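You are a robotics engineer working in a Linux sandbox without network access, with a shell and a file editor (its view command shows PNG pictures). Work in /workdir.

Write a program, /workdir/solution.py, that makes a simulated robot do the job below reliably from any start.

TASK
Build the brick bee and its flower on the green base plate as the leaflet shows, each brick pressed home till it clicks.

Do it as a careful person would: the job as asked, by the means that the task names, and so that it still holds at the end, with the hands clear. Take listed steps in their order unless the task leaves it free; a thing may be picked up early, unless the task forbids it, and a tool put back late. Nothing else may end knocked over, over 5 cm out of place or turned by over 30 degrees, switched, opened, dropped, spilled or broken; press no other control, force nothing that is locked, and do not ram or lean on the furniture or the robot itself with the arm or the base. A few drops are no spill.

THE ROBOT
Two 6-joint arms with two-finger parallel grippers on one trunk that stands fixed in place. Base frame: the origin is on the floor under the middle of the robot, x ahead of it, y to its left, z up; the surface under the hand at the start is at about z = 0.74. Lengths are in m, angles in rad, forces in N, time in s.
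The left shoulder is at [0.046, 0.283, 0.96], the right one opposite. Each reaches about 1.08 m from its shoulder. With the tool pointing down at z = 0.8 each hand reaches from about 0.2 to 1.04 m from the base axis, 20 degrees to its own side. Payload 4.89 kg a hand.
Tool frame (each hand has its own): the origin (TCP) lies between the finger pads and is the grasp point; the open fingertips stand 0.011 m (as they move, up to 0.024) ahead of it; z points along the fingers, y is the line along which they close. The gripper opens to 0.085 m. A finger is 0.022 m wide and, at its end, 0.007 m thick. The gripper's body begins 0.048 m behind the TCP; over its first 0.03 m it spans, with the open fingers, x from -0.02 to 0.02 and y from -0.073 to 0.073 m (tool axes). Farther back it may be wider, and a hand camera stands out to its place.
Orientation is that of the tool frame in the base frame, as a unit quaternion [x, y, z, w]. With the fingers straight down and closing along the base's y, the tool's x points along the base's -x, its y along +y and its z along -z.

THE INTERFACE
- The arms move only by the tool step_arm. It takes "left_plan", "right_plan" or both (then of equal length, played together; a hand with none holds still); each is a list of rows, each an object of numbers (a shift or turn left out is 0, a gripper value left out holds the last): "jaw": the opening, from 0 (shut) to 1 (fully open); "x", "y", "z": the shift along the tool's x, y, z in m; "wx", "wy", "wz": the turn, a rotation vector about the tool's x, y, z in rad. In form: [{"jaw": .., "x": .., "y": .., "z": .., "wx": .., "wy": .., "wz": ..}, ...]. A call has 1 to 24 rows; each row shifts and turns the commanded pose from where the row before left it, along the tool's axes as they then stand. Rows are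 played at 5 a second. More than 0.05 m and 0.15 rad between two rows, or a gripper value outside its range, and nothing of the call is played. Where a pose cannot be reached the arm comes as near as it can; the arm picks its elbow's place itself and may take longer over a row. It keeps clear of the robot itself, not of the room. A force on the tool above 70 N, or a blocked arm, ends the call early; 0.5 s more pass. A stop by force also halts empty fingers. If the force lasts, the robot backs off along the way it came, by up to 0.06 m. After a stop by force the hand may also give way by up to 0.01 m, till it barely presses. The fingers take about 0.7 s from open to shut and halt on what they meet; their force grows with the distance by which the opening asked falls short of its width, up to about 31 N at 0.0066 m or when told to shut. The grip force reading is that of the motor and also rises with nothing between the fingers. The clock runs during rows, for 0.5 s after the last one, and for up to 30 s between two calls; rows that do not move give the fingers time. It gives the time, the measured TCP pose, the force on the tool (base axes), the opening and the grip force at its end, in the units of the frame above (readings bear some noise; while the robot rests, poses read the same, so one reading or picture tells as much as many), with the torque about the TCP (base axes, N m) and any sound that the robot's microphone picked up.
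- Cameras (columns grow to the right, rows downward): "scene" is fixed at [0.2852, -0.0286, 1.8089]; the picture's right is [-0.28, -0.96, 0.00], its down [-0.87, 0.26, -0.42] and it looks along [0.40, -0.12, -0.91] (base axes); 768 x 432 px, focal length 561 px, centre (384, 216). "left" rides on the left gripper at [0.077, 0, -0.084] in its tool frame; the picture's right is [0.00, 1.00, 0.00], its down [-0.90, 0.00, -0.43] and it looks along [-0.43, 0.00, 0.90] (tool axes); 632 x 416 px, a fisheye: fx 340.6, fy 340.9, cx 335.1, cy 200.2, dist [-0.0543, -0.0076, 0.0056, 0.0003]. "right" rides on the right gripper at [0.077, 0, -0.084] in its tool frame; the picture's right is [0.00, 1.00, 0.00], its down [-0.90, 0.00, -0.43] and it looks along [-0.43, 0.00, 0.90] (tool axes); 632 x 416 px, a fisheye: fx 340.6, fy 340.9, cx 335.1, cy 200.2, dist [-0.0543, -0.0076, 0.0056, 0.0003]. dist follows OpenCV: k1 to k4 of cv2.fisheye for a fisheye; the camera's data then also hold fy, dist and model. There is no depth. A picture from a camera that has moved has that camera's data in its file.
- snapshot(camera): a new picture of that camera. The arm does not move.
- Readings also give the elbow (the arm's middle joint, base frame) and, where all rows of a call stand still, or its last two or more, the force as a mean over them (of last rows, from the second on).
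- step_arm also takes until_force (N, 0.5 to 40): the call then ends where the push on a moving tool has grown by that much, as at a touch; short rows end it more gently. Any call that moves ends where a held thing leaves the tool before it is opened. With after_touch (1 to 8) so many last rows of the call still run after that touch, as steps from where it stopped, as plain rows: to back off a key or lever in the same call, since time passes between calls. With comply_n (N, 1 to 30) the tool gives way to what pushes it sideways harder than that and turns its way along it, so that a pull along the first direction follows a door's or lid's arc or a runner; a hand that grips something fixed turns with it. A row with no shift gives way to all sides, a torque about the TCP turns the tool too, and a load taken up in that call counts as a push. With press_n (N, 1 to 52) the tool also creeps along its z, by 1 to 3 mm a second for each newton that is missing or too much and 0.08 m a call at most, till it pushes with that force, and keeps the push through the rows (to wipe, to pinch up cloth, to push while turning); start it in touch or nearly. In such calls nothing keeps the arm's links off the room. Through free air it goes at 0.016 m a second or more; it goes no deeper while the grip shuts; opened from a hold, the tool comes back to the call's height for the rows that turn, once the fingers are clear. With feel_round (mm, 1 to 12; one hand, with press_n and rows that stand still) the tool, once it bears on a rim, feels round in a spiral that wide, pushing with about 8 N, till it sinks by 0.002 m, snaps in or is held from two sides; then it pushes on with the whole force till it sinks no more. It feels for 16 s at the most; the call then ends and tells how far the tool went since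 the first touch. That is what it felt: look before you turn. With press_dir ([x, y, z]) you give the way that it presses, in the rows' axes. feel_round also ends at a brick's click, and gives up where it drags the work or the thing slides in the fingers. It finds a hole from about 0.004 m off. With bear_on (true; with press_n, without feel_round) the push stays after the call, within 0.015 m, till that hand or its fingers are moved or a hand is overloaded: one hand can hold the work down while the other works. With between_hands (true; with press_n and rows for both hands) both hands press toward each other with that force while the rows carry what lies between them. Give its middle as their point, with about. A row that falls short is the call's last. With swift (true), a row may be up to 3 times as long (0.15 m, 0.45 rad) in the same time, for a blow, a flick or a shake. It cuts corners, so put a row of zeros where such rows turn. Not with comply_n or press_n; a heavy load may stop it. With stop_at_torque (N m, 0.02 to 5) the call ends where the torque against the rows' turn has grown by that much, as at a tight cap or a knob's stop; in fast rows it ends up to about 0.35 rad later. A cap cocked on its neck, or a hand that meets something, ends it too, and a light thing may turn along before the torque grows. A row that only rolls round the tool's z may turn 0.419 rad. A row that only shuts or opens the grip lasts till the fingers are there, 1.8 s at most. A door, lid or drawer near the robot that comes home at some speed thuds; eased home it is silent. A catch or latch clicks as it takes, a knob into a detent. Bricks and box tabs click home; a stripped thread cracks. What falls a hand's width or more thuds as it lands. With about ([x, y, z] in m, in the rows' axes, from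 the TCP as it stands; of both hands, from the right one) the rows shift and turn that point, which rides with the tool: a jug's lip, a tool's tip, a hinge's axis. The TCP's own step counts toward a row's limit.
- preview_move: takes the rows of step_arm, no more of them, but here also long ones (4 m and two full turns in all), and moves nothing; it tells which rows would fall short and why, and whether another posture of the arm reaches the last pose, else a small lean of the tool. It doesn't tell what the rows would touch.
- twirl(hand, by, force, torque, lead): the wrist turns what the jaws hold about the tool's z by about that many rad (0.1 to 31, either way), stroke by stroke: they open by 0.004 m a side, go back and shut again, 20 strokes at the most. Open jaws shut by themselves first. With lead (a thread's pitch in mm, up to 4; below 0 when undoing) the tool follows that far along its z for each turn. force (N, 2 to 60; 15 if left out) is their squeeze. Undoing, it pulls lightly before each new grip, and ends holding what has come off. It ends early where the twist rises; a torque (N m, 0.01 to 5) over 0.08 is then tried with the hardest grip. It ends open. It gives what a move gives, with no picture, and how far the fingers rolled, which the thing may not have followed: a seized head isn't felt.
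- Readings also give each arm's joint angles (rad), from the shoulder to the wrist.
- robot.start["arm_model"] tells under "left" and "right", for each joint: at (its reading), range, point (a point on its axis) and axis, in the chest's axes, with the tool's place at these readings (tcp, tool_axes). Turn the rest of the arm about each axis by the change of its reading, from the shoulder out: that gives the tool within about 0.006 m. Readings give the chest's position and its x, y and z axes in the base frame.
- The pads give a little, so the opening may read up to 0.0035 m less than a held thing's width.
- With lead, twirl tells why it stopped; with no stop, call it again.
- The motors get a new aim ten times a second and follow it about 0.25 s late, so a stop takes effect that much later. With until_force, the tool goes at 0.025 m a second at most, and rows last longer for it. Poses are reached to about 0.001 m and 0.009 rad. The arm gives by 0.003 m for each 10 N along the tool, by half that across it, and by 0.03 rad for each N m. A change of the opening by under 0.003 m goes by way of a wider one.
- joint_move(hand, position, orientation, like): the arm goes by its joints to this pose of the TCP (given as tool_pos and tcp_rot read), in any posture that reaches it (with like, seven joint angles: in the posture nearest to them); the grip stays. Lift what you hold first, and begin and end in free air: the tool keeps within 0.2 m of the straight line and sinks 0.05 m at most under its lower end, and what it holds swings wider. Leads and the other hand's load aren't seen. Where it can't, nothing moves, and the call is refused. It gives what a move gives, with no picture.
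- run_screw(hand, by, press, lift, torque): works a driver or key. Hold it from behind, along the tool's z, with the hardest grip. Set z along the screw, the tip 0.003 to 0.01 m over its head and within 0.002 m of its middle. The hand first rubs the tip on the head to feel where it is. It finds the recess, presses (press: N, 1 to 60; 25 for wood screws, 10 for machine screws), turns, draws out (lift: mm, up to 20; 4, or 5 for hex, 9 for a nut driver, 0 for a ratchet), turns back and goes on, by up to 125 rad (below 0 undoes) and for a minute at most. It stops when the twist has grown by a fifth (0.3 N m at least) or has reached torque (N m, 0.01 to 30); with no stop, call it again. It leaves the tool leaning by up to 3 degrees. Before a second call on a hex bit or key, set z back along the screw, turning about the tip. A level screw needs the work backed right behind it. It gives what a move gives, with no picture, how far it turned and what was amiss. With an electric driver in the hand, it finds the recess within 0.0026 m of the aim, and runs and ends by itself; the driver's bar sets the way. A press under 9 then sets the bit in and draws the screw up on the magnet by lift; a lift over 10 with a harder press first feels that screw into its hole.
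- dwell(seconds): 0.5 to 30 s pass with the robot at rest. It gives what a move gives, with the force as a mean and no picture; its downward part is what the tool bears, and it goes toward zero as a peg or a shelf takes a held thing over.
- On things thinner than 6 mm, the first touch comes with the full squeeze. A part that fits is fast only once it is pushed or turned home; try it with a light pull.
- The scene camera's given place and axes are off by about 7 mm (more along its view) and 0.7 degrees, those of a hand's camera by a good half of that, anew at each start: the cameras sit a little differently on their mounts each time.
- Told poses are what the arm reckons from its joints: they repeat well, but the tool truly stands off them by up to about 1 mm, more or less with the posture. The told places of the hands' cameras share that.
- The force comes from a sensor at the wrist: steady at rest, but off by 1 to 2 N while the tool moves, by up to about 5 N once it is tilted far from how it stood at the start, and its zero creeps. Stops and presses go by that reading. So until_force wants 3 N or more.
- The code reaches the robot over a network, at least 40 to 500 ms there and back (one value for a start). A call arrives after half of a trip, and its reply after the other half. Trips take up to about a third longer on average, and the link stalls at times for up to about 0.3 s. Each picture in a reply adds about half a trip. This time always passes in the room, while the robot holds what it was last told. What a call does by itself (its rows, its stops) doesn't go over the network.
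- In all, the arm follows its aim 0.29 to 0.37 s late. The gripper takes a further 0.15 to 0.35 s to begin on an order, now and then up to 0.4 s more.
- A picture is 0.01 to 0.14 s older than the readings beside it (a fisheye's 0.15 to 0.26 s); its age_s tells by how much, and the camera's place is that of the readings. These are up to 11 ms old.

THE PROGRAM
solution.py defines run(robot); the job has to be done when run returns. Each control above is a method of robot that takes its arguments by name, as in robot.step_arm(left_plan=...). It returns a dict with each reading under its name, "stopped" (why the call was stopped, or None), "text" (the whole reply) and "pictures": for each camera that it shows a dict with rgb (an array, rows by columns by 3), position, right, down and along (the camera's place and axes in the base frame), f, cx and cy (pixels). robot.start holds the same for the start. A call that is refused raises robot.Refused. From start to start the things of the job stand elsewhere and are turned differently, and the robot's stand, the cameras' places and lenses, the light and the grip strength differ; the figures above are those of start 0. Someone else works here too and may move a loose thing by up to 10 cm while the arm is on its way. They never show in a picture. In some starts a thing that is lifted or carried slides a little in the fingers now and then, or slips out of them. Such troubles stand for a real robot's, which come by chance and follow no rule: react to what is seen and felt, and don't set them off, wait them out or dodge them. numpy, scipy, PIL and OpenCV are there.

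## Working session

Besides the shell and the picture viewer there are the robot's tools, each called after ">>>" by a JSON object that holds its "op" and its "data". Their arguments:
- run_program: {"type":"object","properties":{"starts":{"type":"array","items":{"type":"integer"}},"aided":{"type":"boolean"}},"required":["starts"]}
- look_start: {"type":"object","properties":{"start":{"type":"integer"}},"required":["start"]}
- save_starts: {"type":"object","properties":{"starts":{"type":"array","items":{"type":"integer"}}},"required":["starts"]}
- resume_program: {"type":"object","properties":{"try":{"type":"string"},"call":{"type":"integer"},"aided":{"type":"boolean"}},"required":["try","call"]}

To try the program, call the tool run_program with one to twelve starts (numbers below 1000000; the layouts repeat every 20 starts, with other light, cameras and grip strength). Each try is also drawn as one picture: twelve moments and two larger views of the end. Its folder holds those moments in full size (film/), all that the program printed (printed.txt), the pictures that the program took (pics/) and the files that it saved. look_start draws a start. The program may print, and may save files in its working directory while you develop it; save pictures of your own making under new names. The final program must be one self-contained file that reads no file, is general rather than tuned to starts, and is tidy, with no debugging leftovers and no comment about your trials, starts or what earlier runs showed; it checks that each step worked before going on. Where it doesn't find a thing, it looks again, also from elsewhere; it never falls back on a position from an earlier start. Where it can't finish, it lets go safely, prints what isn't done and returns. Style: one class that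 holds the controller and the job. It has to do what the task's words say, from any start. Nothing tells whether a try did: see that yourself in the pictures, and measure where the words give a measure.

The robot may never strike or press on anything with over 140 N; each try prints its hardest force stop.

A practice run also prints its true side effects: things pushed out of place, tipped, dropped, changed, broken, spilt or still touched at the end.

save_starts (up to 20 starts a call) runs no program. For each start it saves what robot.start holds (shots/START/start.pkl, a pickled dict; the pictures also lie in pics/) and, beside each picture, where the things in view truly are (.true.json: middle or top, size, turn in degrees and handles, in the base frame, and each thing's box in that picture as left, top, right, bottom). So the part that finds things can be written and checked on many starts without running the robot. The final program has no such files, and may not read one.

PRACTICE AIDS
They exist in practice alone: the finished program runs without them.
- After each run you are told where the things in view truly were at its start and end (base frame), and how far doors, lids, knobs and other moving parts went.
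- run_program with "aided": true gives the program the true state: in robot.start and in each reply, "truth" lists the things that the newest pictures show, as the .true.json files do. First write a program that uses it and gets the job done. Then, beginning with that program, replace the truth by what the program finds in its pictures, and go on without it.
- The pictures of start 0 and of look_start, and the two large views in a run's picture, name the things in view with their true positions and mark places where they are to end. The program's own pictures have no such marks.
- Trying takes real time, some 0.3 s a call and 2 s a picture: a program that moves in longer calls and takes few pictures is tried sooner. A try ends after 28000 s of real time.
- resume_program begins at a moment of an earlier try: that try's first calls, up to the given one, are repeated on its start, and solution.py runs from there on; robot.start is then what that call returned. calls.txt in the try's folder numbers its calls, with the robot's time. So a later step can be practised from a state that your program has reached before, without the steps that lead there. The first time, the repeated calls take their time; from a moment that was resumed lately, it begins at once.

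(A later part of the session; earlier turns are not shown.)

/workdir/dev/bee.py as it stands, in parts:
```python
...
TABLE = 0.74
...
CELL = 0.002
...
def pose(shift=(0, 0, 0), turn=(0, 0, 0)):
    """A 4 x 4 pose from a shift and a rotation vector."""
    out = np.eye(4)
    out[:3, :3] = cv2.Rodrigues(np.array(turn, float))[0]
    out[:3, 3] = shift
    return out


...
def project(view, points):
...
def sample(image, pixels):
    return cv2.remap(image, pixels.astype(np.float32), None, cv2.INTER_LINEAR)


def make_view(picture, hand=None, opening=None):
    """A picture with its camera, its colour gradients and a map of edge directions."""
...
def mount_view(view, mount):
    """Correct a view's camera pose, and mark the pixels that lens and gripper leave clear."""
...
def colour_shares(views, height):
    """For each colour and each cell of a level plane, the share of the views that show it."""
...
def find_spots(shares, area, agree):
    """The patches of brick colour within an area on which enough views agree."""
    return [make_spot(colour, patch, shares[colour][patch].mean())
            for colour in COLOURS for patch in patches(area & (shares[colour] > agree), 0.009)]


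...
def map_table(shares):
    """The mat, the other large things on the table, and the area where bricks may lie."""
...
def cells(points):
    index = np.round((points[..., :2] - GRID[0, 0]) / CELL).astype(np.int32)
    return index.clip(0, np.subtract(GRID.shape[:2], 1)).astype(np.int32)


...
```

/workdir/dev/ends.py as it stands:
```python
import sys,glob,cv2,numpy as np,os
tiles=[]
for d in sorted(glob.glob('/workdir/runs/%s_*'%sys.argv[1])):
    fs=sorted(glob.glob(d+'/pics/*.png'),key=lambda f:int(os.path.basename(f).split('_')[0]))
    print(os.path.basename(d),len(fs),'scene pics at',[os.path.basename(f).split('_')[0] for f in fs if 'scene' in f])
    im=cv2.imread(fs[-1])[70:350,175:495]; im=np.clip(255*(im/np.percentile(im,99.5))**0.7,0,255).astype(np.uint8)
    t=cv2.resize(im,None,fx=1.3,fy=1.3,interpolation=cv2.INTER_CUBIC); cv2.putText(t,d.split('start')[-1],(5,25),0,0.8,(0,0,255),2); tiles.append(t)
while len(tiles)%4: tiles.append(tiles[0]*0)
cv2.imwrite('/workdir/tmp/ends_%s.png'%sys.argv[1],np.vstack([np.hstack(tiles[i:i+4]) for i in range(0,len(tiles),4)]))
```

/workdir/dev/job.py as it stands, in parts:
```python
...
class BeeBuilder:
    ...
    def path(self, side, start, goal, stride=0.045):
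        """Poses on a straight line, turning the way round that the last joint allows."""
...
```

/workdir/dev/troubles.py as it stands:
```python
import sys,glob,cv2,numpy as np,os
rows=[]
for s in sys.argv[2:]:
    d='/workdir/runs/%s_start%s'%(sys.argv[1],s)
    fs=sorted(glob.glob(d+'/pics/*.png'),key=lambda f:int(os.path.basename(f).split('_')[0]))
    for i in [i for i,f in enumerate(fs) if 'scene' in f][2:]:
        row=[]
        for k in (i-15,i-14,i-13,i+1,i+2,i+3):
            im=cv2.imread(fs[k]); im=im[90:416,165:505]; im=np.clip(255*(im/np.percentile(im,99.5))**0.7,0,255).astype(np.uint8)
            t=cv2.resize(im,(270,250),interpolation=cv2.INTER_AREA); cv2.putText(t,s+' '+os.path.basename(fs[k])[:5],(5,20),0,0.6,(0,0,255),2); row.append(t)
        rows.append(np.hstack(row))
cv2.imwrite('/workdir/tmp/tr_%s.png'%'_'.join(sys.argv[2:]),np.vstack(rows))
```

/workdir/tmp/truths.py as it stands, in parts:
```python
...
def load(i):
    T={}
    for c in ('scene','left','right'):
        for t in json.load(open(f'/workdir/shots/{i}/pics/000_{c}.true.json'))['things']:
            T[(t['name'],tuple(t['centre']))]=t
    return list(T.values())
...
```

>>> {"op": "run_program", "data": {"starts": [615,637,659,672,701,722,749,771,793,806,824,847]}}

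```text
start 615: the program ran to its end; ended at 1042 s after 600 calls; force stops 0; side effects: none; picture: runs/030_start615/film.png
truly, at the start (base frame, m): green base plate middle [0.796, -0.063, 0.754], turned -89.0 degrees; black two-by-four brick middle [0.672, -0.312, 0.761], turned 44.0 degrees; black two-by-four brick middle [0.762, 0.332, 0.761], turned 97.0 degrees; light green round brick middle [0.888, -0.167, 0.761], turned -135.0 degrees; pink round brick middle [0.662, -0.436, 0.761], turned -167.0 degrees; black two-by-eight building plate middle [0.945, 0.224, 0.752], turned -39.0 degrees; yellow two-by-two brick middle [0.851, -0.28, 0.761], turned -161.0 degrees; black two-by-two brick middle [0.742, -0.377, 0.761], turned -87.0 degrees; yellow two-by-two brick middle [0.715, 0.067, 0.761], turned 2.0 degrees; brown two-by-two brick middle [0.632, -0.07, 0.761], turned 141.0 degrees; yellow two-by-two sloped brick middle [0.71, -0.493, 0.757], turned -100.0 degrees; black two-by-two brick middle [0.718, 0.427, 0.752], turned 89.0 degrees; yellow two-by-two brick middle [0.612, 0.255, 0.761], turned 6.0 degrees; brown two-by-two brick middle [0.784, 0.062, 0.761], turned 6.0 degrees; white two-by-six building plate middle [0.847, -0.362, 0.754], turned 65.0 degrees; white two-by-six building plate middle [0.619, 0.015, 0.754], turned -73.0 degrees
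truly, at the end (base frame, m): green base plate middle [0.791, -0.053, 0.754], turned -89.0 degrees; black two-by-four brick middle [0.791, -0.069, 0.767], turned 1.0 degrees; black two-by-four brick middle [0.791, -0.005, 0.767], turned -179.0 degrees; light green round brick middle [0.76, -0.118, 0.767], turned 90.0 degrees; pink round brick middle [0.76, -0.118, 0.786], turned 90.0 degrees; black two-by-eight building plate middle [0.791, -0.037, 0.78], turned -89.0 degrees; yellow two-by-two brick middle [0.791, -0.053, 0.812], turned -180.0 degrees; yellow two-by-two brick middle [0.79, 0.011, 0.793], turned -89.0 degrees; brown two-by-two brick middle [0.791, -0.085, 0.812], turned 90.0 degrees; yellow two-by-two sloped brick middle [0.791, 0.011, 0.812], turned 91.0 degrees; black two-by-two brick middle [0.791, -0.021, 0.793], turned 1.0 degrees; yellow two-by-two brick middle [0.791, -0.053, 0.793], turned -90.0 degrees; brown two-by-two brick middle [0.791, -0.085, 0.793], turned 1.0 degrees; white two-by-six building plate middle [0.791, -0.021, 0.825], turned 0.0 degrees; white two-by-six building plate middle [0.791, -0.053, 0.825], turned 1.0 degrees; black two-by-two building plate middle [0.791, -0.021, 0.831], turned -179.0 degrees
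The bee and its flower are built.

start 637: the program ran to its end; ended at 987 s after 579 calls; force stops 0; side effects: none; picture: runs/030_start637/film.png
truly, at the start (base frame, m): green base plate middle [0.743, -0.03, 0.754], turned 86.0 degrees; black two-by-four brick middle [0.594, -0.076, 0.761], turned 7.0 degrees; black two-by-four brick middle [0.535, 0.191, 0.761], turned -24.0 degrees; light green round brick middle [0.759, -0.367, 0.761], turned 105.0 degrees; pink round brick middle [0.566, -0.237, 0.761], turned -84.0 degrees; black two-by-eight building plate middle [0.833, 0.332, 0.753], turned 122.0 degrees; yellow two-by-two brick middle [0.577, -0.367, 0.761], turned 75.0 degrees; black two-by-two brick middle [0.769, -0.203, 0.761], turned -159.0 degrees; yellow two-by-two brick middle [0.581, -0.001, 0.761], turned -29.0 degrees; brown two-by-two brick middle [0.574, 0.131, 0.761], turned 109.0 degrees; yellow two-by-two sloped brick middle [0.668, -0.399, 0.761], turned 164.0 degrees; black two-by-two brick middle [0.823, 0.16, 0.761], turned -170.0 degrees; yellow two-by-two brick middle [0.813, 0.111, 0.761], turned -172.0 degrees; brown two-by-two brick middle [0.485, 0.263, 0.752], turned 98.0 degrees; white two-by-six building plate middle [0.75, 0.13, 0.754], turned -102.0 degrees; white two-by-six building plate middle [0.678, 0.402, 0.754], turned -86.0 degrees
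truly, at the end (base frame, m): green base plate middle [0.733, -0.036, 0.754], turned 85.0 degrees; black two-by-four brick middle [0.732, -0.052, 0.767], turned -5.0 degrees; black two-by-four brick middle [0.737, 0.012, 0.767], turned -5.0 degrees; light green round brick middle [0.696, -0.097, 0.767], turned 175.0 degrees; pink round brick middle [0.696, -0.097, 0.786], turned -5.0 degrees; black two-by-eight building plate middle [0.734, -0.02, 0.78], turned 85.0 degrees; yellow two-by-two brick middle [0.733, -0.036, 0.793], turned 175.0 degrees; yellow two-by-two brick middle [0.738, 0.028, 0.793], turned 85.0 degrees; brown two-by-two brick middle [0.73, -0.068, 0.793], turned 175.0 degrees; yellow two-by-two sloped brick middle [0.738, 0.028, 0.812], turned 85.0 degrees; black two-by-two brick middle [0.736, -0.004, 0.793], turned -5.0 degrees; yellow two-by-two brick middle [0.733, -0.036, 0.812], turned -95.0 degrees; brown two-by-two brick middle [0.73, -0.068, 0.812], turned 175.0 degrees; white two-by-six building plate middle [0.735, -0.004, 0.825], turned 175.0 degrees; white two-by-six building plate middle [0.733, -0.036, 0.825], turned -5.0 degrees; black two-by-two building plate middle [0.735, -0.004, 0.831], turned 85.0 degrees
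The bee and its flower are built.

start 659: the program ran to its end; ended at 1400 s after 747 calls; force stops 0; side effects: none; picture: runs/030_start659/film.png
truly, at the start (base frame, m): green base plate middle [0.729, -0.061, 0.754], turned -89.0 degrees; black two-by-four brick middle [0.669, -0.477, 0.761], turned -36.0 degrees; black two-by-four brick middle [0.579, 0.125, 0.761], turned 172.0 degrees; light green round brick middle [0.539, -0.336, 0.752], turned -91.0 degrees; pink round brick middle [0.811, -0.344, 0.761], turned 179.0 degrees; black two-by-eight building plate middle [0.814, 0.072, 0.754], turned 177.0 degrees; yellow two-by-two brick middle [0.853, -0.067, 0.761], turned -1.0 degrees; black two-by-two brick middle [0.832, -0.271, 0.761], turned 48.0 degrees; yellow two-by-two brick middle [0.84, 0.297, 0.761], turned 174.0 degrees; brown two-by-two brick middle [0.602, 0.022, 0.761], turned -174.0 degrees; yellow two-by-two sloped brick middle [0.758, -0.268, 0.761], turned -10.0 degrees; black two-by-two brick middle [0.742, 0.448, 0.752], turned -155.0 degrees; yellow two-by-two brick middle [0.807, 0.127, 0.761], turned 156.0 degrees; brown two-by-two brick middle [0.727, 0.354, 0.761], turned 80.0 degrees; white two-by-six building plate middle [0.625, -0.118, 0.754], turned -56.0 degrees; white two-by-six building plate middle [0.659, 0.26, 0.754], turned -88.0 degrees
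truly, at the end (base frame, m): green base plate middle [0.719, -0.048, 0.754], turned -88.0 degrees; black two-by-four brick middle [0.72, -0.064, 0.767], turned 2.0 degrees; black two-by-four brick middle [0.717, 0.0, 0.767], turned -178.0 degrees; light green round brick middle [0.689, -0.113, 0.767], turned -178.0 degrees; pink round brick middle [0.689, -0.113, 0.786], turned 92.0 degrees; black two-by-eight building plate middle [0.719, -0.032, 0.78], turned 92.0 degrees; yellow two-by-two brick middle [0.719, -0.048, 0.812], turned -88.0 degrees; black two-by-two brick middle [0.718, -0.016, 0.793], turned 2.0 degrees; yellow two-by-two brick middle [0.719, -0.048, 0.793], turned 92.0 degrees; brown two-by-two brick middle [0.72, -0.08, 0.793], turned 92.0 degrees; yellow two-by-two sloped brick middle [0.717, 0.016, 0.812], turned 92.0 degrees; yellow two-by-two brick middle [0.717, 0.016, 0.793], turned 92.0 degrees; brown two-by-two brick middle [0.72, -0.08, 0.812], turned 2.0 degrees; white two-by-six building plate middle [0.719, -0.048, 0.825], turned 2.0 degrees; white two-by-six building plate middle [0.718, -0.016, 0.825], turned 2.0 degrees; black two-by-two building plate middle [0.718, -0.016, 0.831], turned -88.0 degrees
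The 2x2 brick has slipped out of the fingers.
The sloped brick has slipped out of the fingers.
The 1x1 round brick has slipped out of the fingers.
The bee and its flower are built.

start 672: the program ran to its end; ended at 1057 s after 596 calls; force stops 0; side effects: none; picture: runs/030_start672/film.png
truly, at the start (base frame, m): green base plate middle [0.74, -0.052, 0.754], turned -89.0 degrees; black two-by-four brick middle [0.561, -0.278, 0.759], turned -7.0 degrees; black two-by-four brick middle [0.757, 0.219, 0.761], turned 174.0 degrees; light green round brick middle [0.605, -0.417, 0.761], turned -73.0 degrees; pink round brick middle [0.749, -0.262, 0.761], turned -72.0 degrees; black two-by-eight building plate middle [0.648, 0.17, 0.754], turned 69.0 degrees; yellow two-by-two brick middle [0.558, -0.126, 0.757], turned -92.0 degrees; black two-by-two brick middle [0.705, -0.436, 0.761], turned 172.0 degrees; yellow two-by-two brick middle [0.836, 0.104, 0.761], turned 71.0 degrees; brown two-by-two brick middle [0.847, -0.003, 0.761], turned 124.0 degrees; yellow two-by-two sloped brick middle [0.853, -0.229, 0.761], turned -25.0 degrees; black two-by-two brick middle [0.626, 0.003, 0.761], turned -32.0 degrees; yellow two-by-two brick middle [0.642, -0.075, 0.761], turned -129.0 degrees; brown two-by-two brick middle [0.738, 0.063, 0.761], turned 107.0 degrees; white two-by-six building plate middle [0.826, -0.369, 0.754], turned -138.0 degrees; white two-by-six building plate middle [0.621, 0.397, 0.751], turned 76.0 degrees
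truly, at the end (base frame, m): green base plate middle [0.734, -0.045, 0.754], turned -89.0 degrees; black two-by-four brick middle [0.733, 0.003, 0.767], turned 1.0 degrees; black two-by-four brick middle [0.734, -0.061, 0.767], turned -179.0 degrees; light green round brick middle [0.703, -0.109, 0.767], turned -179.0 degrees; pink round brick middle [0.703, -0.109, 0.786], turned -179.0 degrees; black two-by-eight building plate middle [0.734, -0.029, 0.78], turned -89.0 degrees; yellow two-by-two brick middle [0.734, -0.045, 0.812], turned -179.0 degrees; yellow two-by-two brick middle [0.733, 0.019, 0.793], turned 1.0 degrees; brown two-by-two brick middle [0.734, -0.076, 0.812], turned 1.0 degrees; yellow two-by-two sloped brick middle [0.733, 0.02, 0.812], turned 91.0 degrees; black two-by-two brick middle [0.733, -0.013, 0.793], turned -89.0 degrees; yellow two-by-two brick middle [0.734, -0.045, 0.793], turned -179.0 degrees; brown two-by-two brick middle [0.734, -0.077, 0.793], turned 91.0 degrees; white two-by-six building plate middle [0.734, -0.012, 0.825], turned -179.0 degrees; white two-by-six building plate middle [0.734, -0.045, 0.825], turned 1.0 degrees; black two-by-two building plate middle [0.734, -0.012, 0.831], turned -179.0 degrees
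The bee and its flower are built.

start 701: the program ran to its end; ended at 1282 s after 755 calls; force stops 0; side effects: none; picture: runs/030_start701/film.png
truly, at the start (base frame, m): green base plate middle [0.851, 0.139, 0.754], turned -16.0 degrees; black two-by-four brick middle [0.868, -0.284, 0.761], turned 116.0 degrees; black two-by-four brick middle [0.683, 0.206, 0.761], turned -135.0 degrees; light green round brick middle [0.588, -0.267, 0.752], turned -164.0 degrees; pink round brick middle [0.89, -0.056, 0.761], turned -91.0 degrees; black two-by-eight building plate middle [0.805, 0.348, 0.754], turned -17.0 degrees; yellow two-by-two brick middle [0.784, -0.242, 0.761], turned 32.0 degrees; black two-by-two brick middle [0.697, -0.346, 0.761], turned -172.0 degrees; yellow two-by-two brick middle [0.593, 0.134, 0.757], turned -140.0 degrees; brown two-by-two brick middle [0.679, 0.031, 0.761], turned -71.0 degrees; yellow two-by-two sloped brick middle [0.667, -0.297, 0.761], turned 178.0 degrees; black two-by-two brick middle [0.795, 0.458, 0.761], turned 42.0 degrees; yellow two-by-two brick middle [0.724, 0.468, 0.758], turned -88.0 degrees; brown two-by-two brick middle [0.764, 0.249, 0.761], turned 133.0 degrees; white two-by-six building plate middle [0.65, -0.128, 0.754], turned -172.0 degrees; white two-by-six building plate middle [0.627, 0.454, 0.754], turned 179.0 degrees
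truly, at the end (base frame, m): green base plate middle [0.835, 0.141, 0.754], turned -16.0 degrees; black two-by-four brick middle [0.851, 0.137, 0.767], turned -106.0 degrees; black two-by-four brick middle [0.789, 0.154, 0.767], turned -106.0 degrees; light green round brick middle [0.888, 0.093, 0.767], turned 165.0 degrees; pink round brick middle [0.888, 0.093, 0.786], turned -105.0 degrees; black two-by-eight building plate middle [0.82, 0.145, 0.78], turned -16.0 degrees; yellow two-by-two brick middle [0.774, 0.158, 0.793], turned -16.0 degrees; black two-by-two brick middle [0.805, 0.15, 0.812], turned 164.0 degrees; yellow two-by-two brick middle [0.835, 0.141, 0.812], turned 164.0 degrees; brown two-by-two brick middle [0.866, 0.133, 0.793], turned -105.0 degrees; yellow two-by-two sloped brick middle [0.774, 0.158, 0.812], turned 164.0 degrees; black two-by-two brick middle [0.805, 0.15, 0.793], turned -16.0 degrees; yellow two-by-two brick middle [0.835, 0.141, 0.793], turned -16.0 degrees; brown two-by-two brick middle [0.866, 0.132, 0.812], turned 165.0 degrees; white two-by-six building plate middle [0.804, 0.15, 0.825], turned -106.0 degrees; white two-by-six building plate middle [0.836, 0.141, 0.825], turned -106.0 degrees
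The bee and its flower are built.

start 722: the program ran to its end; ended at 1229 s after 584 calls; force stops 0; side effects: none; picture: runs/030_start722/film.png
truly, at the start (base frame, m): green base plate middle [0.629, -0.111, 0.754], turned -89.0 degrees; black two-by-four brick middle [0.464, -0.188, 0.761], turned -87.0 degrees; black two-by-four brick middle [0.768, 0.141, 0.761], turned 176.0 degrees; light green round brick middle [0.738, -0.569, 0.752], turned 79.0 degrees; pink round brick middle [0.515, -0.388, 0.761], turned -110.0 degrees; black two-by-eight building plate middle [0.657, 0.265, 0.754], turned -167.0 degrees; yellow two-by-two brick middle [0.505, -0.102, 0.761], turned -134.0 degrees; black two-by-two brick middle [0.681, -0.487, 0.761], turned -139.0 degrees; yellow two-by-two brick middle [0.497, -0.011, 0.761], turned 27.0 degrees; brown two-by-two brick middle [0.623, -0.395, 0.761], turned -84.0 degrees; yellow two-by-two sloped brick middle [0.724, -0.303, 0.761], turned 77.0 degrees; black two-by-two brick middle [0.67, 0.151, 0.761], turned -23.0 degrees; yellow two-by-two brick middle [0.732, -0.212, 0.761], turned 178.0 degrees; brown two-by-two brick middle [0.751, -0.088, 0.761], turned 162.0 degrees; white two-by-six building plate middle [0.536, -0.274, 0.754], turned -63.0 degrees; white two-by-six building plate middle [0.508, 0.123, 0.754], turned -3.0 degrees
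truly, at the end (base frame, m): green base plate middle [0.621, -0.1, 0.754], turned -91.0 degrees; black two-by-four brick middle [0.621, -0.116, 0.767], turned -1.0 degrees; black two-by-four brick middle [0.621, -0.052, 0.767], turned 179.0 degrees; light green round brick middle [0.588, -0.163, 0.767], turned -1.0 degrees; pink round brick middle [0.588, -0.163, 0.786], turned 179.0 degrees; black two-by-eight building plate middle [0.621, -0.084, 0.78], turned 89.0 degrees; yellow two-by-two brick middle [0.621, -0.1, 0.793], turned 179.0 degrees; yellow two-by-two brick middle [0.621, -0.1, 0.812], turned -91.0 degrees; brown two-by-two brick middle [0.621, -0.132, 0.812], turned 179.0 degrees; yellow two-by-two sloped brick middle [0.621, -0.036, 0.812], turned 89.0 degrees; black two-by-two brick middle [0.621, -0.068, 0.793], turned -91.0 degrees; yellow two-by-two brick middle [0.621, -0.036, 0.793], turned 89.0 degrees; brown two-by-two brick middle [0.62, -0.132, 0.793], turned 89.0 degrees; white two-by-six building plate middle [0.621, -0.1, 0.825], turned 0.0 degrees; white two-by-six building plate middle [0.621, -0.068, 0.825], turned -1.0 degrees; black two-by-two building plate middle [0.621, -0.068, 0.831], turned 89.0 degrees
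The bee and its flower are built.

start 749: the program ran to its end; ended at 1511 s after 877 calls; force stops 0; side effects: none; picture: runs/030_start749/film.png
truly, at the start (base frame, m): green base plate middle [0.651, -0.095, 0.754], turned 34.0 degrees; black two-by-four brick middle [0.638, -0.469, 0.761], turned 68.0 degrees; black two-by-four brick middle [0.506, 0.315, 0.761], turned 81.0 degrees; light green round brick middle [0.454, -0.03, 0.761], turned -78.0 degrees; pink round brick middle [0.374, -0.211, 0.752], turned -116.0 degrees; black two-by-eight building plate middle [0.704, 0.073, 0.754], turned 82.0 degrees; yellow two-by-two brick middle [0.458, -0.093, 0.761], turned -106.0 degrees; black two-by-two brick middle [0.513, -0.284, 0.761], turned -106.0 degrees; yellow two-by-two brick middle [0.387, -0.044, 0.752], turned 153.0 degrees; brown two-by-two brick middle [0.41, -0.276, 0.761], turned -8.0 degrees; yellow two-by-two sloped brick middle [0.417, -0.145, 0.761], turned -2.0 degrees; black two-by-two brick middle [0.392, 0.145, 0.757], turned 129.0 degrees; yellow two-by-two brick middle [0.595, 0.058, 0.761], turned 26.0 degrees; brown two-by-two brick middle [0.469, -0.146, 0.761], turned 77.0 degrees; white two-by-six building plate middle [0.66, -0.265, 0.754], turned -106.0 degrees; white two-by-six building plate middle [0.454, 0.414, 0.745], turned -23.0 degrees
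truly, at the end (base frame, m): green base plate middle [0.637, -0.103, 0.754], turned 35.0 degrees; black two-by-four brick middle [0.597, -0.131, 0.767], turned -55.0 degrees; black two-by-four brick middle [0.65, -0.094, 0.767], turned -55.0 degrees; light green round brick middle [0.707, -0.093, 0.767], turned 35.0 degrees; pink round brick middle [0.707, -0.093, 0.786], turned -55.0 degrees; black two-by-eight building plate middle [0.623, -0.113, 0.78], turned 35.0 degrees; black two-by-two brick middle [0.61, -0.122, 0.812], turned -55.0 degrees; yellow two-by-two brick middle [0.637, -0.103, 0.793], turned -145.0 degrees; brown two-by-two brick middle [0.663, -0.085, 0.812], turned 35.0 degrees; yellow two-by-two sloped brick middle [0.584, -0.14, 0.812], turned -145.0 degrees; black two-by-two brick middle [0.61, -0.122, 0.793], turned 125.0 degrees; yellow two-by-two brick middle [0.584, -0.14, 0.793], turned 35.0 degrees; brown two-by-two brick middle [0.663, -0.085, 0.793], turned 125.0 degrees; white two-by-six building plate middle [0.637, -0.103, 0.825], turned 125.0 degrees; white two-by-six building plate middle [0.61, -0.122, 0.825], turned -55.0 degrees; black two-by-two building plate middle [0.61, -0.122, 0.831], turned -145.0 degrees
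The 2x2 brick has slipped out of the fingers.
The 2x6 plate has slipped out of the fingers.
The bee and its flower are built.

start 771: the program ran to its end; ended at 1261 s after 714 calls; force stops 0; side effects: none; picture: runs/030_start771/film.png
truly, at the start (base frame, m): green base plate middle [0.758, -0.049, 0.754], turned -51.0 degrees; black two-by-four brick middle [0.747, -0.276, 0.761], turned 73.0 degrees; black two-by-four brick middle [0.614, -0.013, 0.761], turned 136.0 degrees; light green round brick middle [0.611, -0.316, 0.761], turned -104.0 degrees; pink round brick middle [0.775, -0.372, 0.761], turned 27.0 degrees; black two-by-eight building plate middle [0.794, 0.299, 0.754], turned 107.0 degrees; yellow two-by-two brick middle [0.54, -0.266, 0.756], turned -109.0 degrees; black two-by-two brick middle [0.729, -0.445, 0.761], turned 139.0 degrees; yellow two-by-two brick middle [0.54, 0.028, 0.756], turned -50.0 degrees; brown two-by-two brick middle [0.543, -0.405, 0.757], turned 38.0 degrees; yellow two-by-two sloped brick middle [0.661, -0.488, 0.759], turned 53.0 degrees; black two-by-two brick middle [0.543, 0.244, 0.757], turned 108.0 degrees; yellow two-by-two brick middle [0.617, -0.123, 0.761], turned 139.0 degrees; brown two-by-two brick middle [0.617, 0.357, 0.761], turned -32.0 degrees; white two-by-six building plate middle [0.828, -0.206, 0.754], turned -81.0 degrees; white two-by-six building plate middle [0.665, 0.105, 0.754], turned -81.0 degrees
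truly, at the end (base frame, m): green base plate middle [0.753, -0.05, 0.754], turned -51.0 degrees; black two-by-four brick middle [0.743, -0.038, 0.767], turned 39.0 degrees; black two-by-four brick middle [0.783, -0.087, 0.767], turned -141.0 degrees; light green round brick middle [0.737, 0.02, 0.767], turned -141.0 degrees; pink round brick middle [0.737, 0.02, 0.786], turned -51.0 degrees; black two-by-eight building plate middle [0.763, -0.062, 0.78], turned 129.0 degrees; yellow two-by-two brick middle [0.753, -0.05, 0.812], turned -141.0 degrees; black two-by-two brick middle [0.773, -0.075, 0.812], turned 129.0 degrees; yellow two-by-two brick middle [0.753, -0.05, 0.793], turned -141.0 degrees; brown two-by-two brick middle [0.733, -0.025, 0.812], turned -51.0 degrees; yellow two-by-two sloped brick middle [0.794, -0.1, 0.812], turned -51.0 degrees; black two-by-two brick middle [0.773, -0.075, 0.793], turned 39.0 degrees; yellow two-by-two brick middle [0.794, -0.099, 0.793], turned 129.0 degrees; brown two-by-two brick middle [0.733, -0.025, 0.793], turned -51.0 degrees; white two-by-six building plate middle [0.753, -0.05, 0.825], turned 39.0 degrees; white two-by-six building plate middle [0.773, -0.075, 0.825], turned 39.0 degrees
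The bee and its flower are built.

start 793: the program ran to its end; ended at 1144 s after 632 calls; force stops 0; side effects: none; picture: runs/030_start793/film.png
truly, at the start (base frame, m): green base plate middle [0.785, 0.118, 0.754], turned -95.0 degrees; black two-by-four brick middle [0.694, -0.169, 0.761], turned 13.0 degrees; black two-by-four brick middle [0.879, 0.381, 0.761], turned 59.0 degrees; light green round brick middle [0.734, -0.034, 0.761], turned -174.0 degrees; pink round brick middle [0.678, -0.233, 0.761], turned -55.0 degrees; black two-by-eight building plate middle [0.663, 0.529, 0.745], turned -35.0 degrees; yellow two-by-two brick middle [0.91, -0.119, 0.761], turned -64.0 degrees; black two-by-two brick middle [0.827, -0.103, 0.761], turned 83.0 degrees; yellow two-by-two brick middle [0.651, 0.015, 0.761], turned -138.0 degrees; brown two-by-two brick middle [0.877, -0.04, 0.761], turned -161.0 degrees; yellow two-by-two sloped brick middle [0.844, -0.181, 0.761], turned 80.0 degrees; black two-by-two brick middle [0.873, 0.204, 0.761], turned -114.0 degrees; yellow two-by-two brick middle [0.919, 0.128, 0.761], turned -90.0 degrees; brown two-by-two brick middle [0.66, -0.065, 0.761], turned 75.0 degrees; white two-by-six building plate middle [0.671, -0.344, 0.754], turned -144.0 degrees; white two-by-six building plate middle [0.678, 0.389, 0.754], turned -13.0 degrees
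truly, at the end (base frame, m): green base plate middle [0.776, 0.105, 0.754], turned -93.0 degrees; black two-by-four brick middle [0.774, 0.057, 0.767], turned -3.0 degrees; black two-by-four brick middle [0.777, 0.121, 0.767], turned -3.0 degrees; light green round brick middle [0.812, 0.167, 0.767], turned -93.0 degrees; pink round brick middle [0.812, 0.167, 0.786], turned -3.0 degrees; black two-by-eight building plate middle [0.775, 0.089, 0.78], turned 87.0 degrees; black two-by-two brick middle [0.775, 0.073, 0.812], turned 177.0 degrees; yellow two-by-two brick middle [0.773, 0.041, 0.793], turned -93.0 degrees; brown two-by-two brick middle [0.778, 0.137, 0.793], turned -93.0 degrees; yellow two-by-two sloped brick middle [0.773, 0.041, 0.812], turned -93.0 degrees; black two-by-two brick middle [0.775, 0.073, 0.793], turned -93.0 degrees; yellow two-by-two brick middle [0.776, 0.105, 0.793], turned -3.0 degrees; brown two-by-two brick middle [0.778, 0.137, 0.812], turned 177.0 degrees; white two-by-six building plate middle [0.776, 0.105, 0.825], turned 177.0 degrees; white two-by-six building plate middle [0.775, 0.073, 0.825], turned -3.0 degrees; black two-by-two building plate middle [0.775, 0.073, 0.831], turned -93.0 degrees
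The bee and its flower are built.

start 806: the program ran to its end; ended at 1404 s after 738 calls; force stops 0; side effects: none; picture: runs/030_start806/film.png
truly, at the start (base frame, m): green base plate middle [0.682, 0.029, 0.754], turned -89.0 degrees; black two-by-four brick middle [0.506, -0.353, 0.76], turned -46.0 degrees; black two-by-four brick middle [0.587, 0.149, 0.761], turned 77.0 degrees; light green round brick middle [0.501, -0.25, 0.756], turned -173.0 degrees; pink round brick middle [0.767, -0.187, 0.761], turned 66.0 degrees; black two-by-eight building plate middle [0.782, 0.303, 0.754], turned -173.0 degrees; yellow two-by-two brick middle [0.729, -0.352, 0.761], turned 121.0 degrees; black two-by-two brick middle [0.774, -0.275, 0.761], turned -170.0 degrees; yellow two-by-two brick middle [0.676, 0.426, 0.761], turned -27.0 degrees; brown two-by-two brick middle [0.617, -0.336, 0.761], turned 5.0 degrees; yellow two-by-two sloped brick middle [0.549, -0.055, 0.761], turned 18.0 degrees; black two-by-two brick middle [0.762, 0.446, 0.761], turned -174.0 degrees; yellow two-by-two brick middle [0.805, -0.017, 0.761], turned 24.0 degrees; brown two-by-two brick middle [0.75, 0.196, 0.761], turned -179.0 degrees; white two-by-six building plate middle [0.707, -0.161, 0.754], turned 98.0 degrees; white two-by-six building plate middle [0.68, 0.318, 0.754], turned 82.0 degrees
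truly, at the end (base frame, m): green base plate middle [0.673, 0.03, 0.754], turned -90.0 degrees; black two-by-four brick middle [0.673, -0.018, 0.767], turned 0.0 degrees; black two-by-four brick middle [0.673, 0.046, 0.767], turned 0.0 degrees; light green round brick middle [0.705, 0.094, 0.767], turned 90.0 degrees; pink round brick middle [0.705, 0.094, 0.786], turned 0.0 degrees; black two-by-eight building plate middle [0.673, 0.014, 0.78], turned 90.0 degrees; yellow two-by-two brick middle [0.673, 0.03, 0.793], turned 0.0 degrees; black two-by-two brick middle [0.673, -0.002, 0.812], turned 90.0 degrees; brown two-by-two brick middle [0.673, 0.062, 0.812], turned 90.0 degrees; yellow two-by-two sloped brick middle [0.673, -0.034, 0.812], turned -90.0 degrees; black two-by-two brick middle [0.673, -0.002, 0.793], turned 0.0 degrees; yellow two-by-two brick middle [0.673, -0.034, 0.793], turned -90.0 degrees; brown two-by-two brick middle [0.673, 0.062, 0.793], turned 90.0 degrees; white two-by-six building plate middle [0.673, 0.03, 0.825], turned -180.0 degrees; white two-by-six building plate middle [0.673, -0.003, 0.825], turned 0.0 degrees; black two-by-two building plate middle [0.673, -0.003, 0.831], turned -180.0 degrees
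The 2x6 plate has slipped out of the fingers.
The bee and its flower are built.

start 824: the program ran to its end; ended at 1156 s after 618 calls; force stops 0; side effects: none; picture: runs/030_start824/film.png
truly, at the start (base frame, m): green base plate middle [0.833, -0.016, 0.754], turned -153.0 degrees; black two-by-four brick middle [0.704, -0.331, 0.761], turned 107.0 degrees; black two-by-four brick middle [0.875, 0.358, 0.761], turned 117.0 degrees; light green round brick middle [0.632, -0.098, 0.761], turned 125.0 degrees; pink round brick middle [0.736, -0.489, 0.752], turned -105.0 degrees; black two-by-eight building plate middle [0.866, 0.147, 0.754], turned 37.0 degrees; yellow two-by-two brick middle [0.866, -0.318, 0.761], turned 179.0 degrees; black two-by-two brick middle [0.687, -0.168, 0.761], turned 170.0 degrees; yellow two-by-two brick middle [0.586, -0.018, 0.752], turned 169.0 degrees; brown two-by-two brick middle [0.691, -0.087, 0.761], turned 22.0 degrees; yellow two-by-two sloped brick middle [0.656, -0.406, 0.761], turned 169.0 degrees; black two-by-two brick middle [0.64, 0.157, 0.761], turned -8.0 degrees; yellow two-by-two brick middle [0.641, -0.02, 0.761], turned 102.0 degrees; brown two-by-two brick middle [0.591, 0.175, 0.752], turned 0.0 degrees; white two-by-six building plate middle [0.843, -0.247, 0.754], turned -3.0 degrees; white two-by-six building plate middle [0.697, 0.454, 0.745], turned 146.0 degrees
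truly, at the end (base frame, m): green base plate middle [0.807, 0.008, 0.754], turned -155.0 degrees; black two-by-four brick middle [0.793, 0.001, 0.767], turned 115.0 degrees; black two-by-four brick middle [0.851, 0.029, 0.767], turned 115.0 degrees; light green round brick middle [0.736, 0.01, 0.767], turned 115.0 degrees; pink round brick middle [0.736, 0.01, 0.786], turned -65.0 degrees; black two-by-eight building plate middle [0.822, 0.015, 0.78], turned 25.0 degrees; yellow two-by-two brick middle [0.807, 0.008, 0.812], turned -155.0 degrees; black two-by-two brick middle [0.836, 0.022, 0.793], turned -155.0 degrees; yellow two-by-two brick middle [0.807, 0.008, 0.793], turned -155.0 degrees; brown two-by-two brick middle [0.778, -0.005, 0.812], turned 25.0 degrees; yellow two-by-two sloped brick middle [0.865, 0.036, 0.812], turned 25.0 degrees; yellow two-by-two brick middle [0.865, 0.036, 0.793], turned 115.0 degrees; brown two-by-two brick middle [0.778, -0.005, 0.793], turned 25.0 degrees; white two-by-six building plate middle [0.836, 0.022, 0.825], turned -64.0 degrees; white two-by-six building plate middle [0.807, 0.008, 0.825], turned 115.0 degrees; black two-by-two building plate middle [0.836, 0.022, 0.831], turned 26.0 degrees
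The bee and its flower are built.

start 847: the program ran to its end; ended at 1039 s after 589 calls; force stops 0; side effects: none; picture: runs/030_start847/film.png
truly, at the start (base frame, m): green base plate middle [0.733, 0.005, 0.754], turned 114.0 degrees; black two-by-four brick middle [0.568, -0.172, 0.761], turned -176.0 degrees; black two-by-four brick middle [0.616, 0.038, 0.761], turned 95.0 degrees; light green round brick middle [0.714, -0.542, 0.752], turned 136.0 degrees; pink round brick middle [0.587, -0.284, 0.761], turned 119.0 degrees; black two-by-eight building plate middle [0.89, 0.275, 0.753], turned -122.0 degrees; yellow two-by-two brick middle [0.851, -0.231, 0.761], turned 76.0 degrees; black two-by-two brick middle [0.646, -0.138, 0.761], turned -83.0 degrees; yellow two-by-two brick middle [0.619, 0.376, 0.756], turned -96.0 degrees; brown two-by-two brick middle [0.537, -0.342, 0.756], turned 71.0 degrees; yellow two-by-two sloped brick middle [0.645, -0.208, 0.761], turned -62.0 degrees; black two-by-two brick middle [0.674, 0.239, 0.761], turned 116.0 degrees; yellow two-by-two brick middle [0.849, 0.057, 0.761], turned 33.0 degrees; brown two-by-two brick middle [0.611, -0.032, 0.761], turned 17.0 degrees; white two-by-six building plate middle [0.628, -0.42, 0.754], turned 83.0 degrees; white two-by-six building plate middle [0.703, 0.312, 0.754], turned -11.0 degrees
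truly, at the end (base frame, m): green base plate middle [0.723, 0.009, 0.754], turned 114.0 degrees; black two-by-four brick middle [0.743, -0.035, 0.767], turned -156.0 degrees; black two-by-four brick middle [0.717, 0.023, 0.767], turned -156.0 degrees; light green round brick middle [0.726, 0.08, 0.767], turned 114.0 degrees; pink round brick middle [0.726, 0.08, 0.786], turned 24.0 degrees; black two-by-eight building plate middle [0.73, -0.006, 0.78], turned 114.0 degrees; yellow two-by-two brick middle [0.749, -0.05, 0.793], turned 24.0 degrees; black two-by-two brick middle [0.736, -0.02, 0.793], turned -156.0 degrees; yellow two-by-two brick middle [0.723, 0.009, 0.793], turned 114.0 degrees; brown two-by-two brick middle [0.71, 0.038, 0.812], turned 25.0 degrees; yellow two-by-two sloped brick middle [0.749, -0.05, 0.812], turned -65.0 degrees; black two-by-two brick middle [0.736, -0.02, 0.812], turned 25.0 degrees; yellow two-by-two brick middle [0.723, 0.009, 0.812], turned -66.0 degrees; brown two-by-two brick middle [0.71, 0.038, 0.793], turned -66.0 degrees; white two-by-six building plate middle [0.736, -0.02, 0.825], turned 25.0 degrees; white two-by-six building plate middle [0.723, 0.009, 0.825], turned 24.0 degrees
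The bee and its flower are built.
```

```bash
cd /workdir/dev; cmp final_v3.py /workdir/solution.py && echo same; python3 ends.py 030; python3 troubles.py 030 749 771
```

```text
same
030_start615 149 scene pics at ['000', '036']
030_start637 147 scene pics at ['000', '035']
030_start659 211 scene pics at ['000', '037', '346', '432', '736']
030_start672 147 scene pics at ['000', '035']
030_start701 195 scene pics at ['000', '035', '515', '679']
030_start722 147 scene pics at ['000', '037']
030_start749 239 scene pics at ['000', '037', '224', '258', '292', '434', '674']
030_start771 201 scene pics at ['000', '037', '163', '661', '711']
030_start793 149 scene pics at ['000', '037']
030_start806 205 scene pics at ['000', '037', '402', '562', '620']
030_start824 149 scene pics at ['000', '037']
030_start847 149 scene pics at ['000', '036']
```

View /workdir/tmp/ends_030.png

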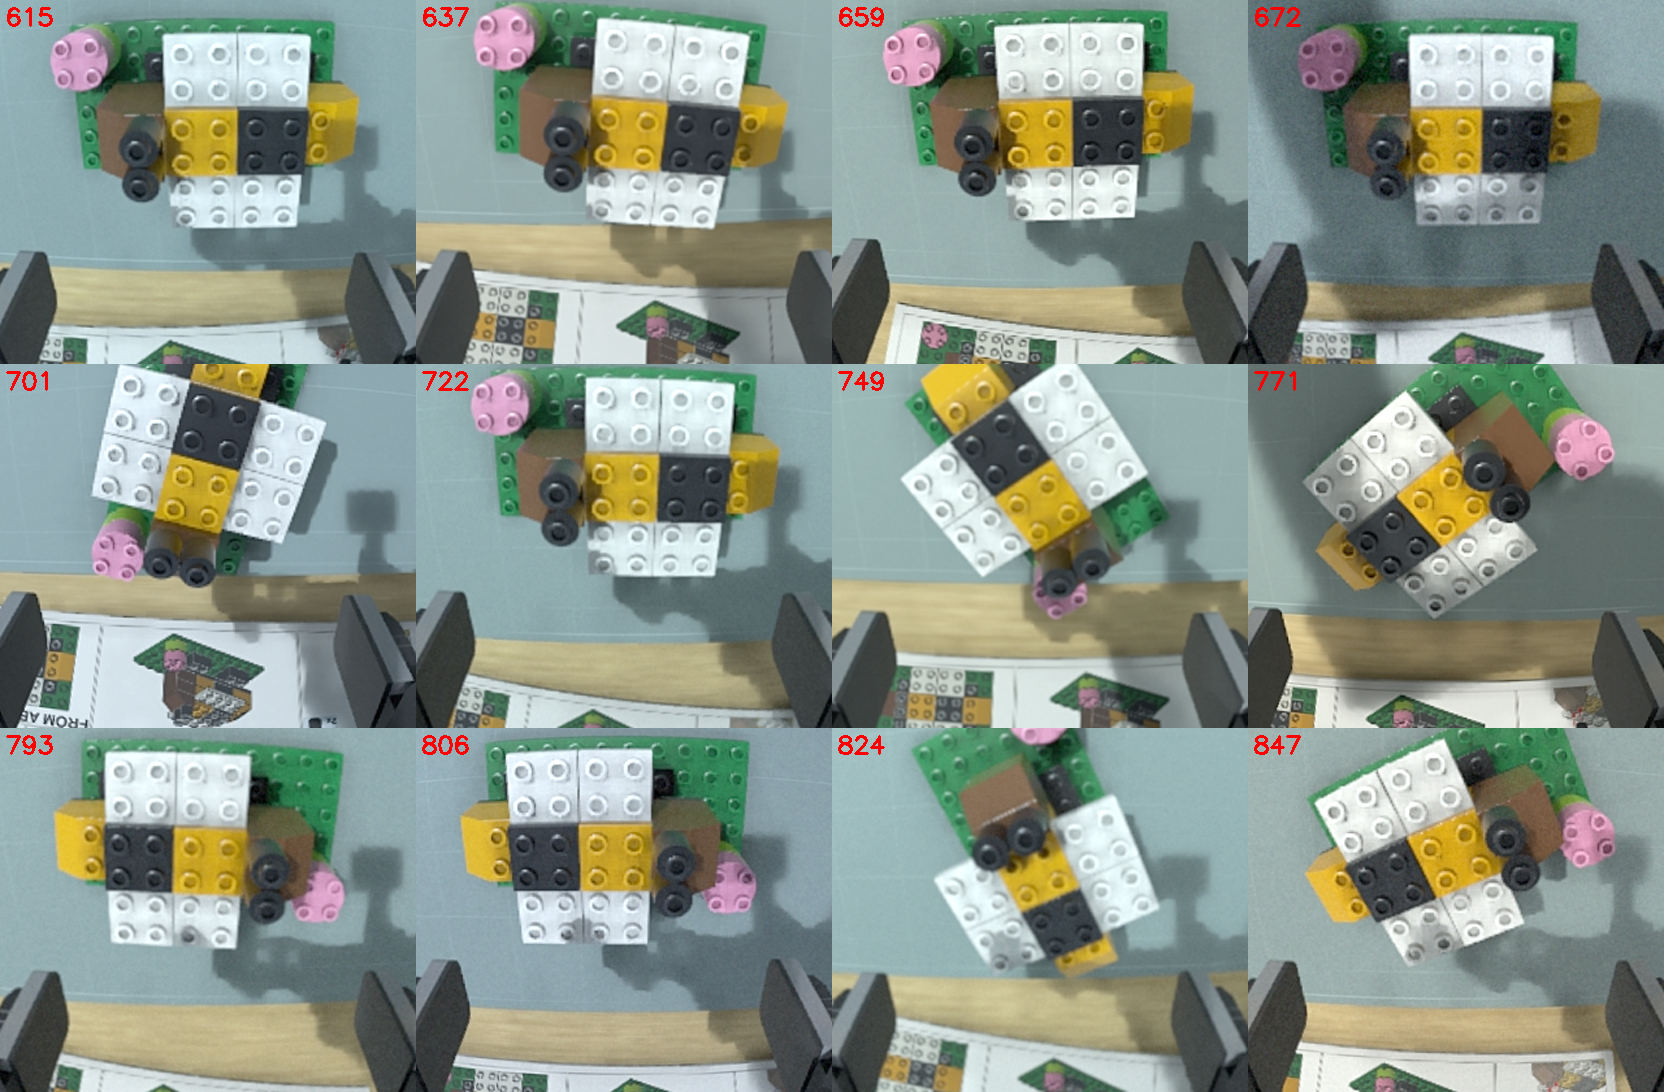

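```bash
cd /workdir/dev; python3 - <<'E'
import glob,cv2,numpy as np,os
rows=[]
for s,ns in (('749',(224,292,674)),('701',(515,679)),('771',(163,661)),('806',(402,620))):
    fs=sorted(glob.glob('/workdir/runs/030_start%s/pics/*.png'%s),key=lambda f:int(os.path.basename(f).split('_')[0]))
    for n in ns:
        i=[k for k,f in enumerate(fs) if f.endswith('%d_scene.png'%n)][0]; row=[]
        for k in (i-15,i-14,i-13,i+1,i+2,i+3,i+4,i+5):
            im=cv2.imread(fs[k])[60:416,135:535]; im=np.clip(255*(im/np.percentile(im,99.5))**0.7,0,255).astype(np.uint8)
            t=cv2.resize(im,(180,150),interpolation=cv2.INTER_AREA); cv2.putText(t,s+' '+os.path.basename(fs[k])[:5],(5,15),0,0.45,(0,0,255),1); row.append(t)
        rows.append(np.hstack(row))
cv2.imwrite('/workdir/tmp/tr030.png',np.vstack(rows))
E
```

```text
(no output)
```

View /workdir/tmp/tr030.png

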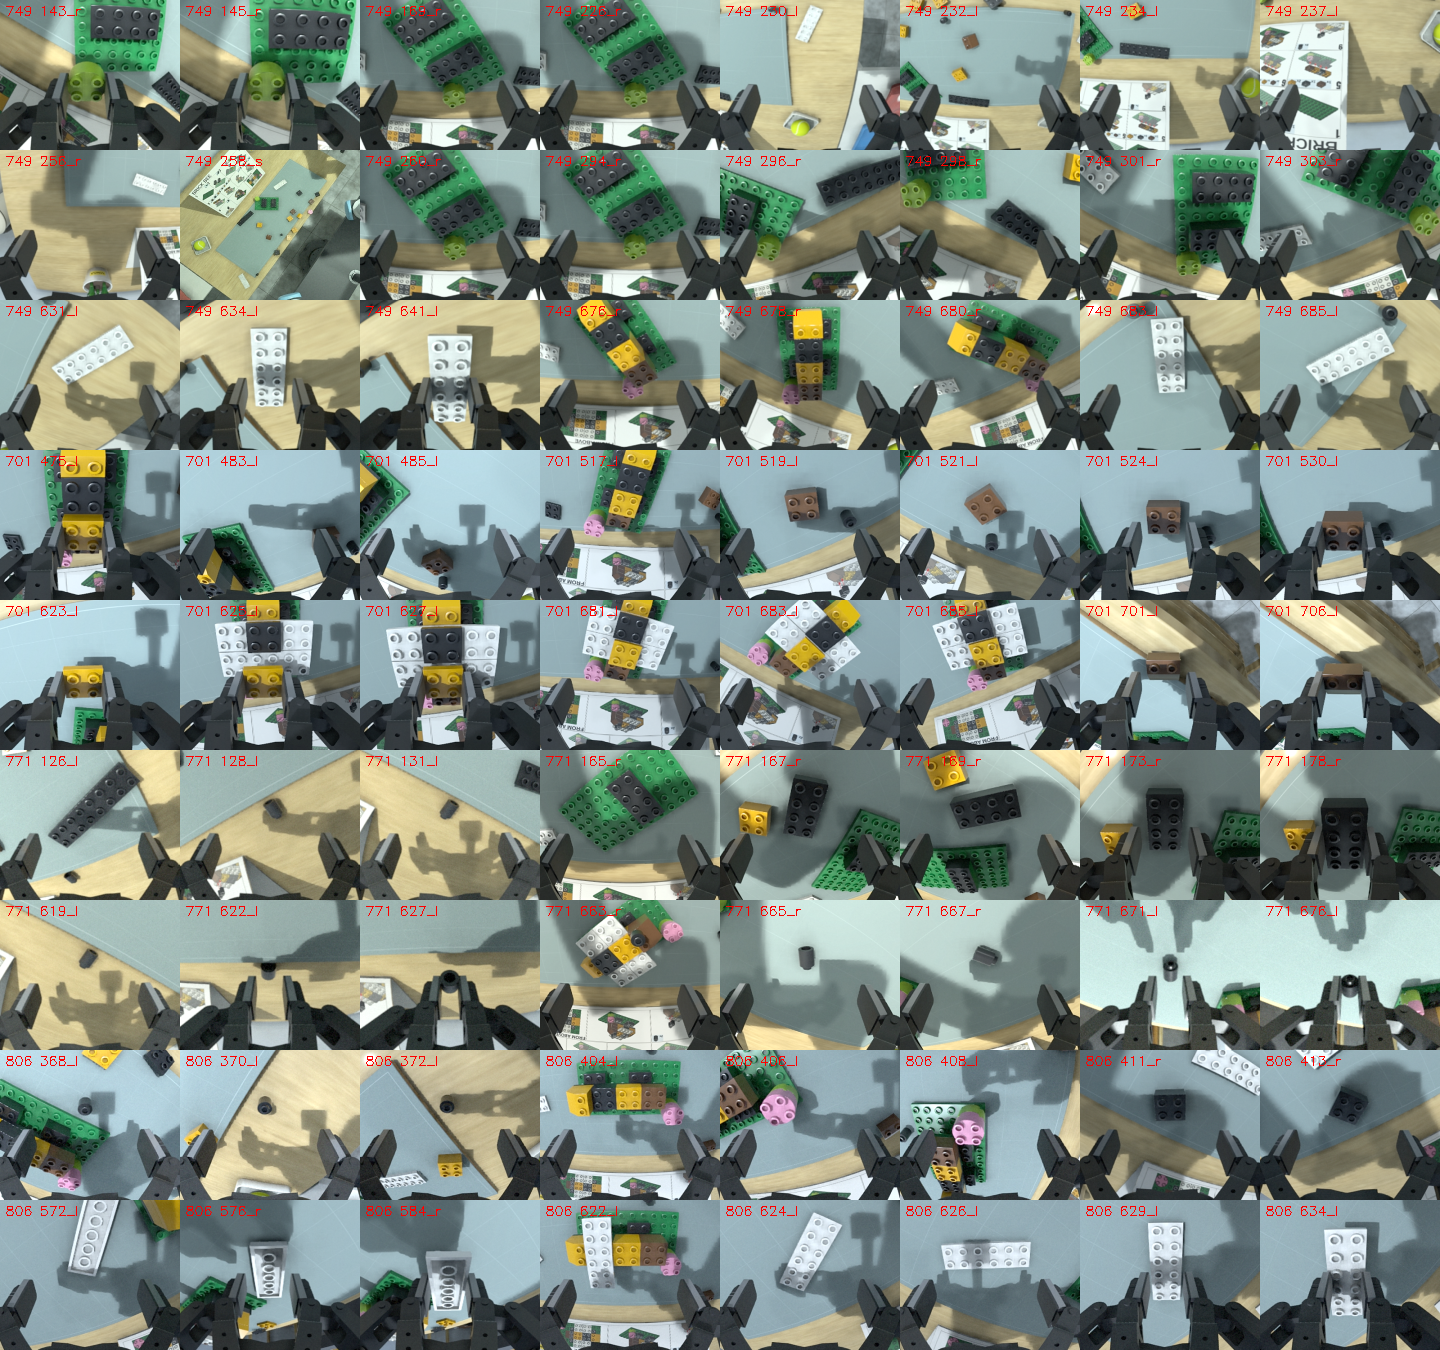

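```bash
cd /workdir/dev; cat > t17.py <<'E'
import glob,json,os,sys
from bee import *
def surveys(d):
    fs=sorted(glob.glob(d+'/pics/*.png'),key=lambda f:int(os.path.basename(f).split('_')[0]))
    for i in [i for i,f in enumerate(fs) if 'scene' in f][1:]:
        views=[]
        for f in fs[i-12:i+1]:
            p=json.load(open(f[:-3]+'json')); p['rgb']=cv2.imread(f)[...,::-1]
            g=() if 'scene' in f else (pose(np.array(p['position'])+[0.077,0,-0.084]),0.085)
            views.append(mount_view(make_view(p,*g),np.eye(4)))
        yield os.path.basename(fs[i]),views
if __name__=='__main__':
  for d in ('030_start749','026_start349','028_start409'):
    for n,(name,views) in zip(range(4 if '749' in d else 1),surveys('/workdir/runs/'+d)):
        sh=colour_shares(views,TABLE+0.015); t=map_table(sh); dist=cv2.distanceTransform(t.area.astype(np.uint8),cv2.DIST_L2,5)*CELL
        c=tuple(cells(np.array([0.374,-0.211])))
        print(d,name,'pink share %.2f'%sh['pink'][c],'clutter',t.clutter[c],'edge dist %.3f'%dist[c],[(s.xy.round(3),s.size.round(3),round(float(dist[tuple(cells(s.xy))]),3)) for s in find_spots(sh,t.area,0.5) if s.colour=='pink'])
        if n==0 and '749' in d: print({k:round(float(v[c]),2) for k,v in sh.items()},[sample(v.rgb,project(v,np.array([[[0.374,-0.211,0.759]]])))[0,0].round() for v in views if sample(v.clear,project(v,np.array([[[0.374,-0.211,0.759]]])))[0,0]>0.9])
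E
python3 t17.py
```

```text
030_start749 037_scene.png pink share 0.75 clutter False edge dist 0.012 [(array([ 0.376, -0.213]), array([0.028, 0.026]), 0.014)]
{'green': 0.0, 'light green': 0.0, 'yellow': 0.0, 'brown': 0.24, 'pink': 0.75, 'wood': 0.01, 'black': 0.0, 'white': 0.0} [array([205., 141., 178.], dtype=float32), array([225., 148., 185.], dtype=float32), array([85., 54., 72.], dtype=float32), array([165., 137., 129.], dtype=float32)]
030_start749 224_scene.png pink share 0.75 clutter False edge dist 0.012 [(array([ 0.375, -0.213]), array([0.028, 0.024]), 0.012)]
030_start749 258_scene.png pink share 0.75 clutter False edge dist 0.012 [(array([ 0.375, -0.213]), array([0.028, 0.024]), 0.012)]
030_start749 292_scene.png pink share 0.75 clutter False edge dist 0.012 [(array([ 0.376, -0.213]), array([0.028, 0.026]), 0.014)]
026_start349 037_scene.png pink share 1.00 clutter False edge dist 0.016 [(array([ 0.373, -0.212]), array([0.034, 0.028]), 0.016)]
028_start409 037_scene.png pink share 0.89 clutter False edge dist 0.016 [(array([ 0.373, -0.212]), array([0.032, 0.026]), 0.016)]
```

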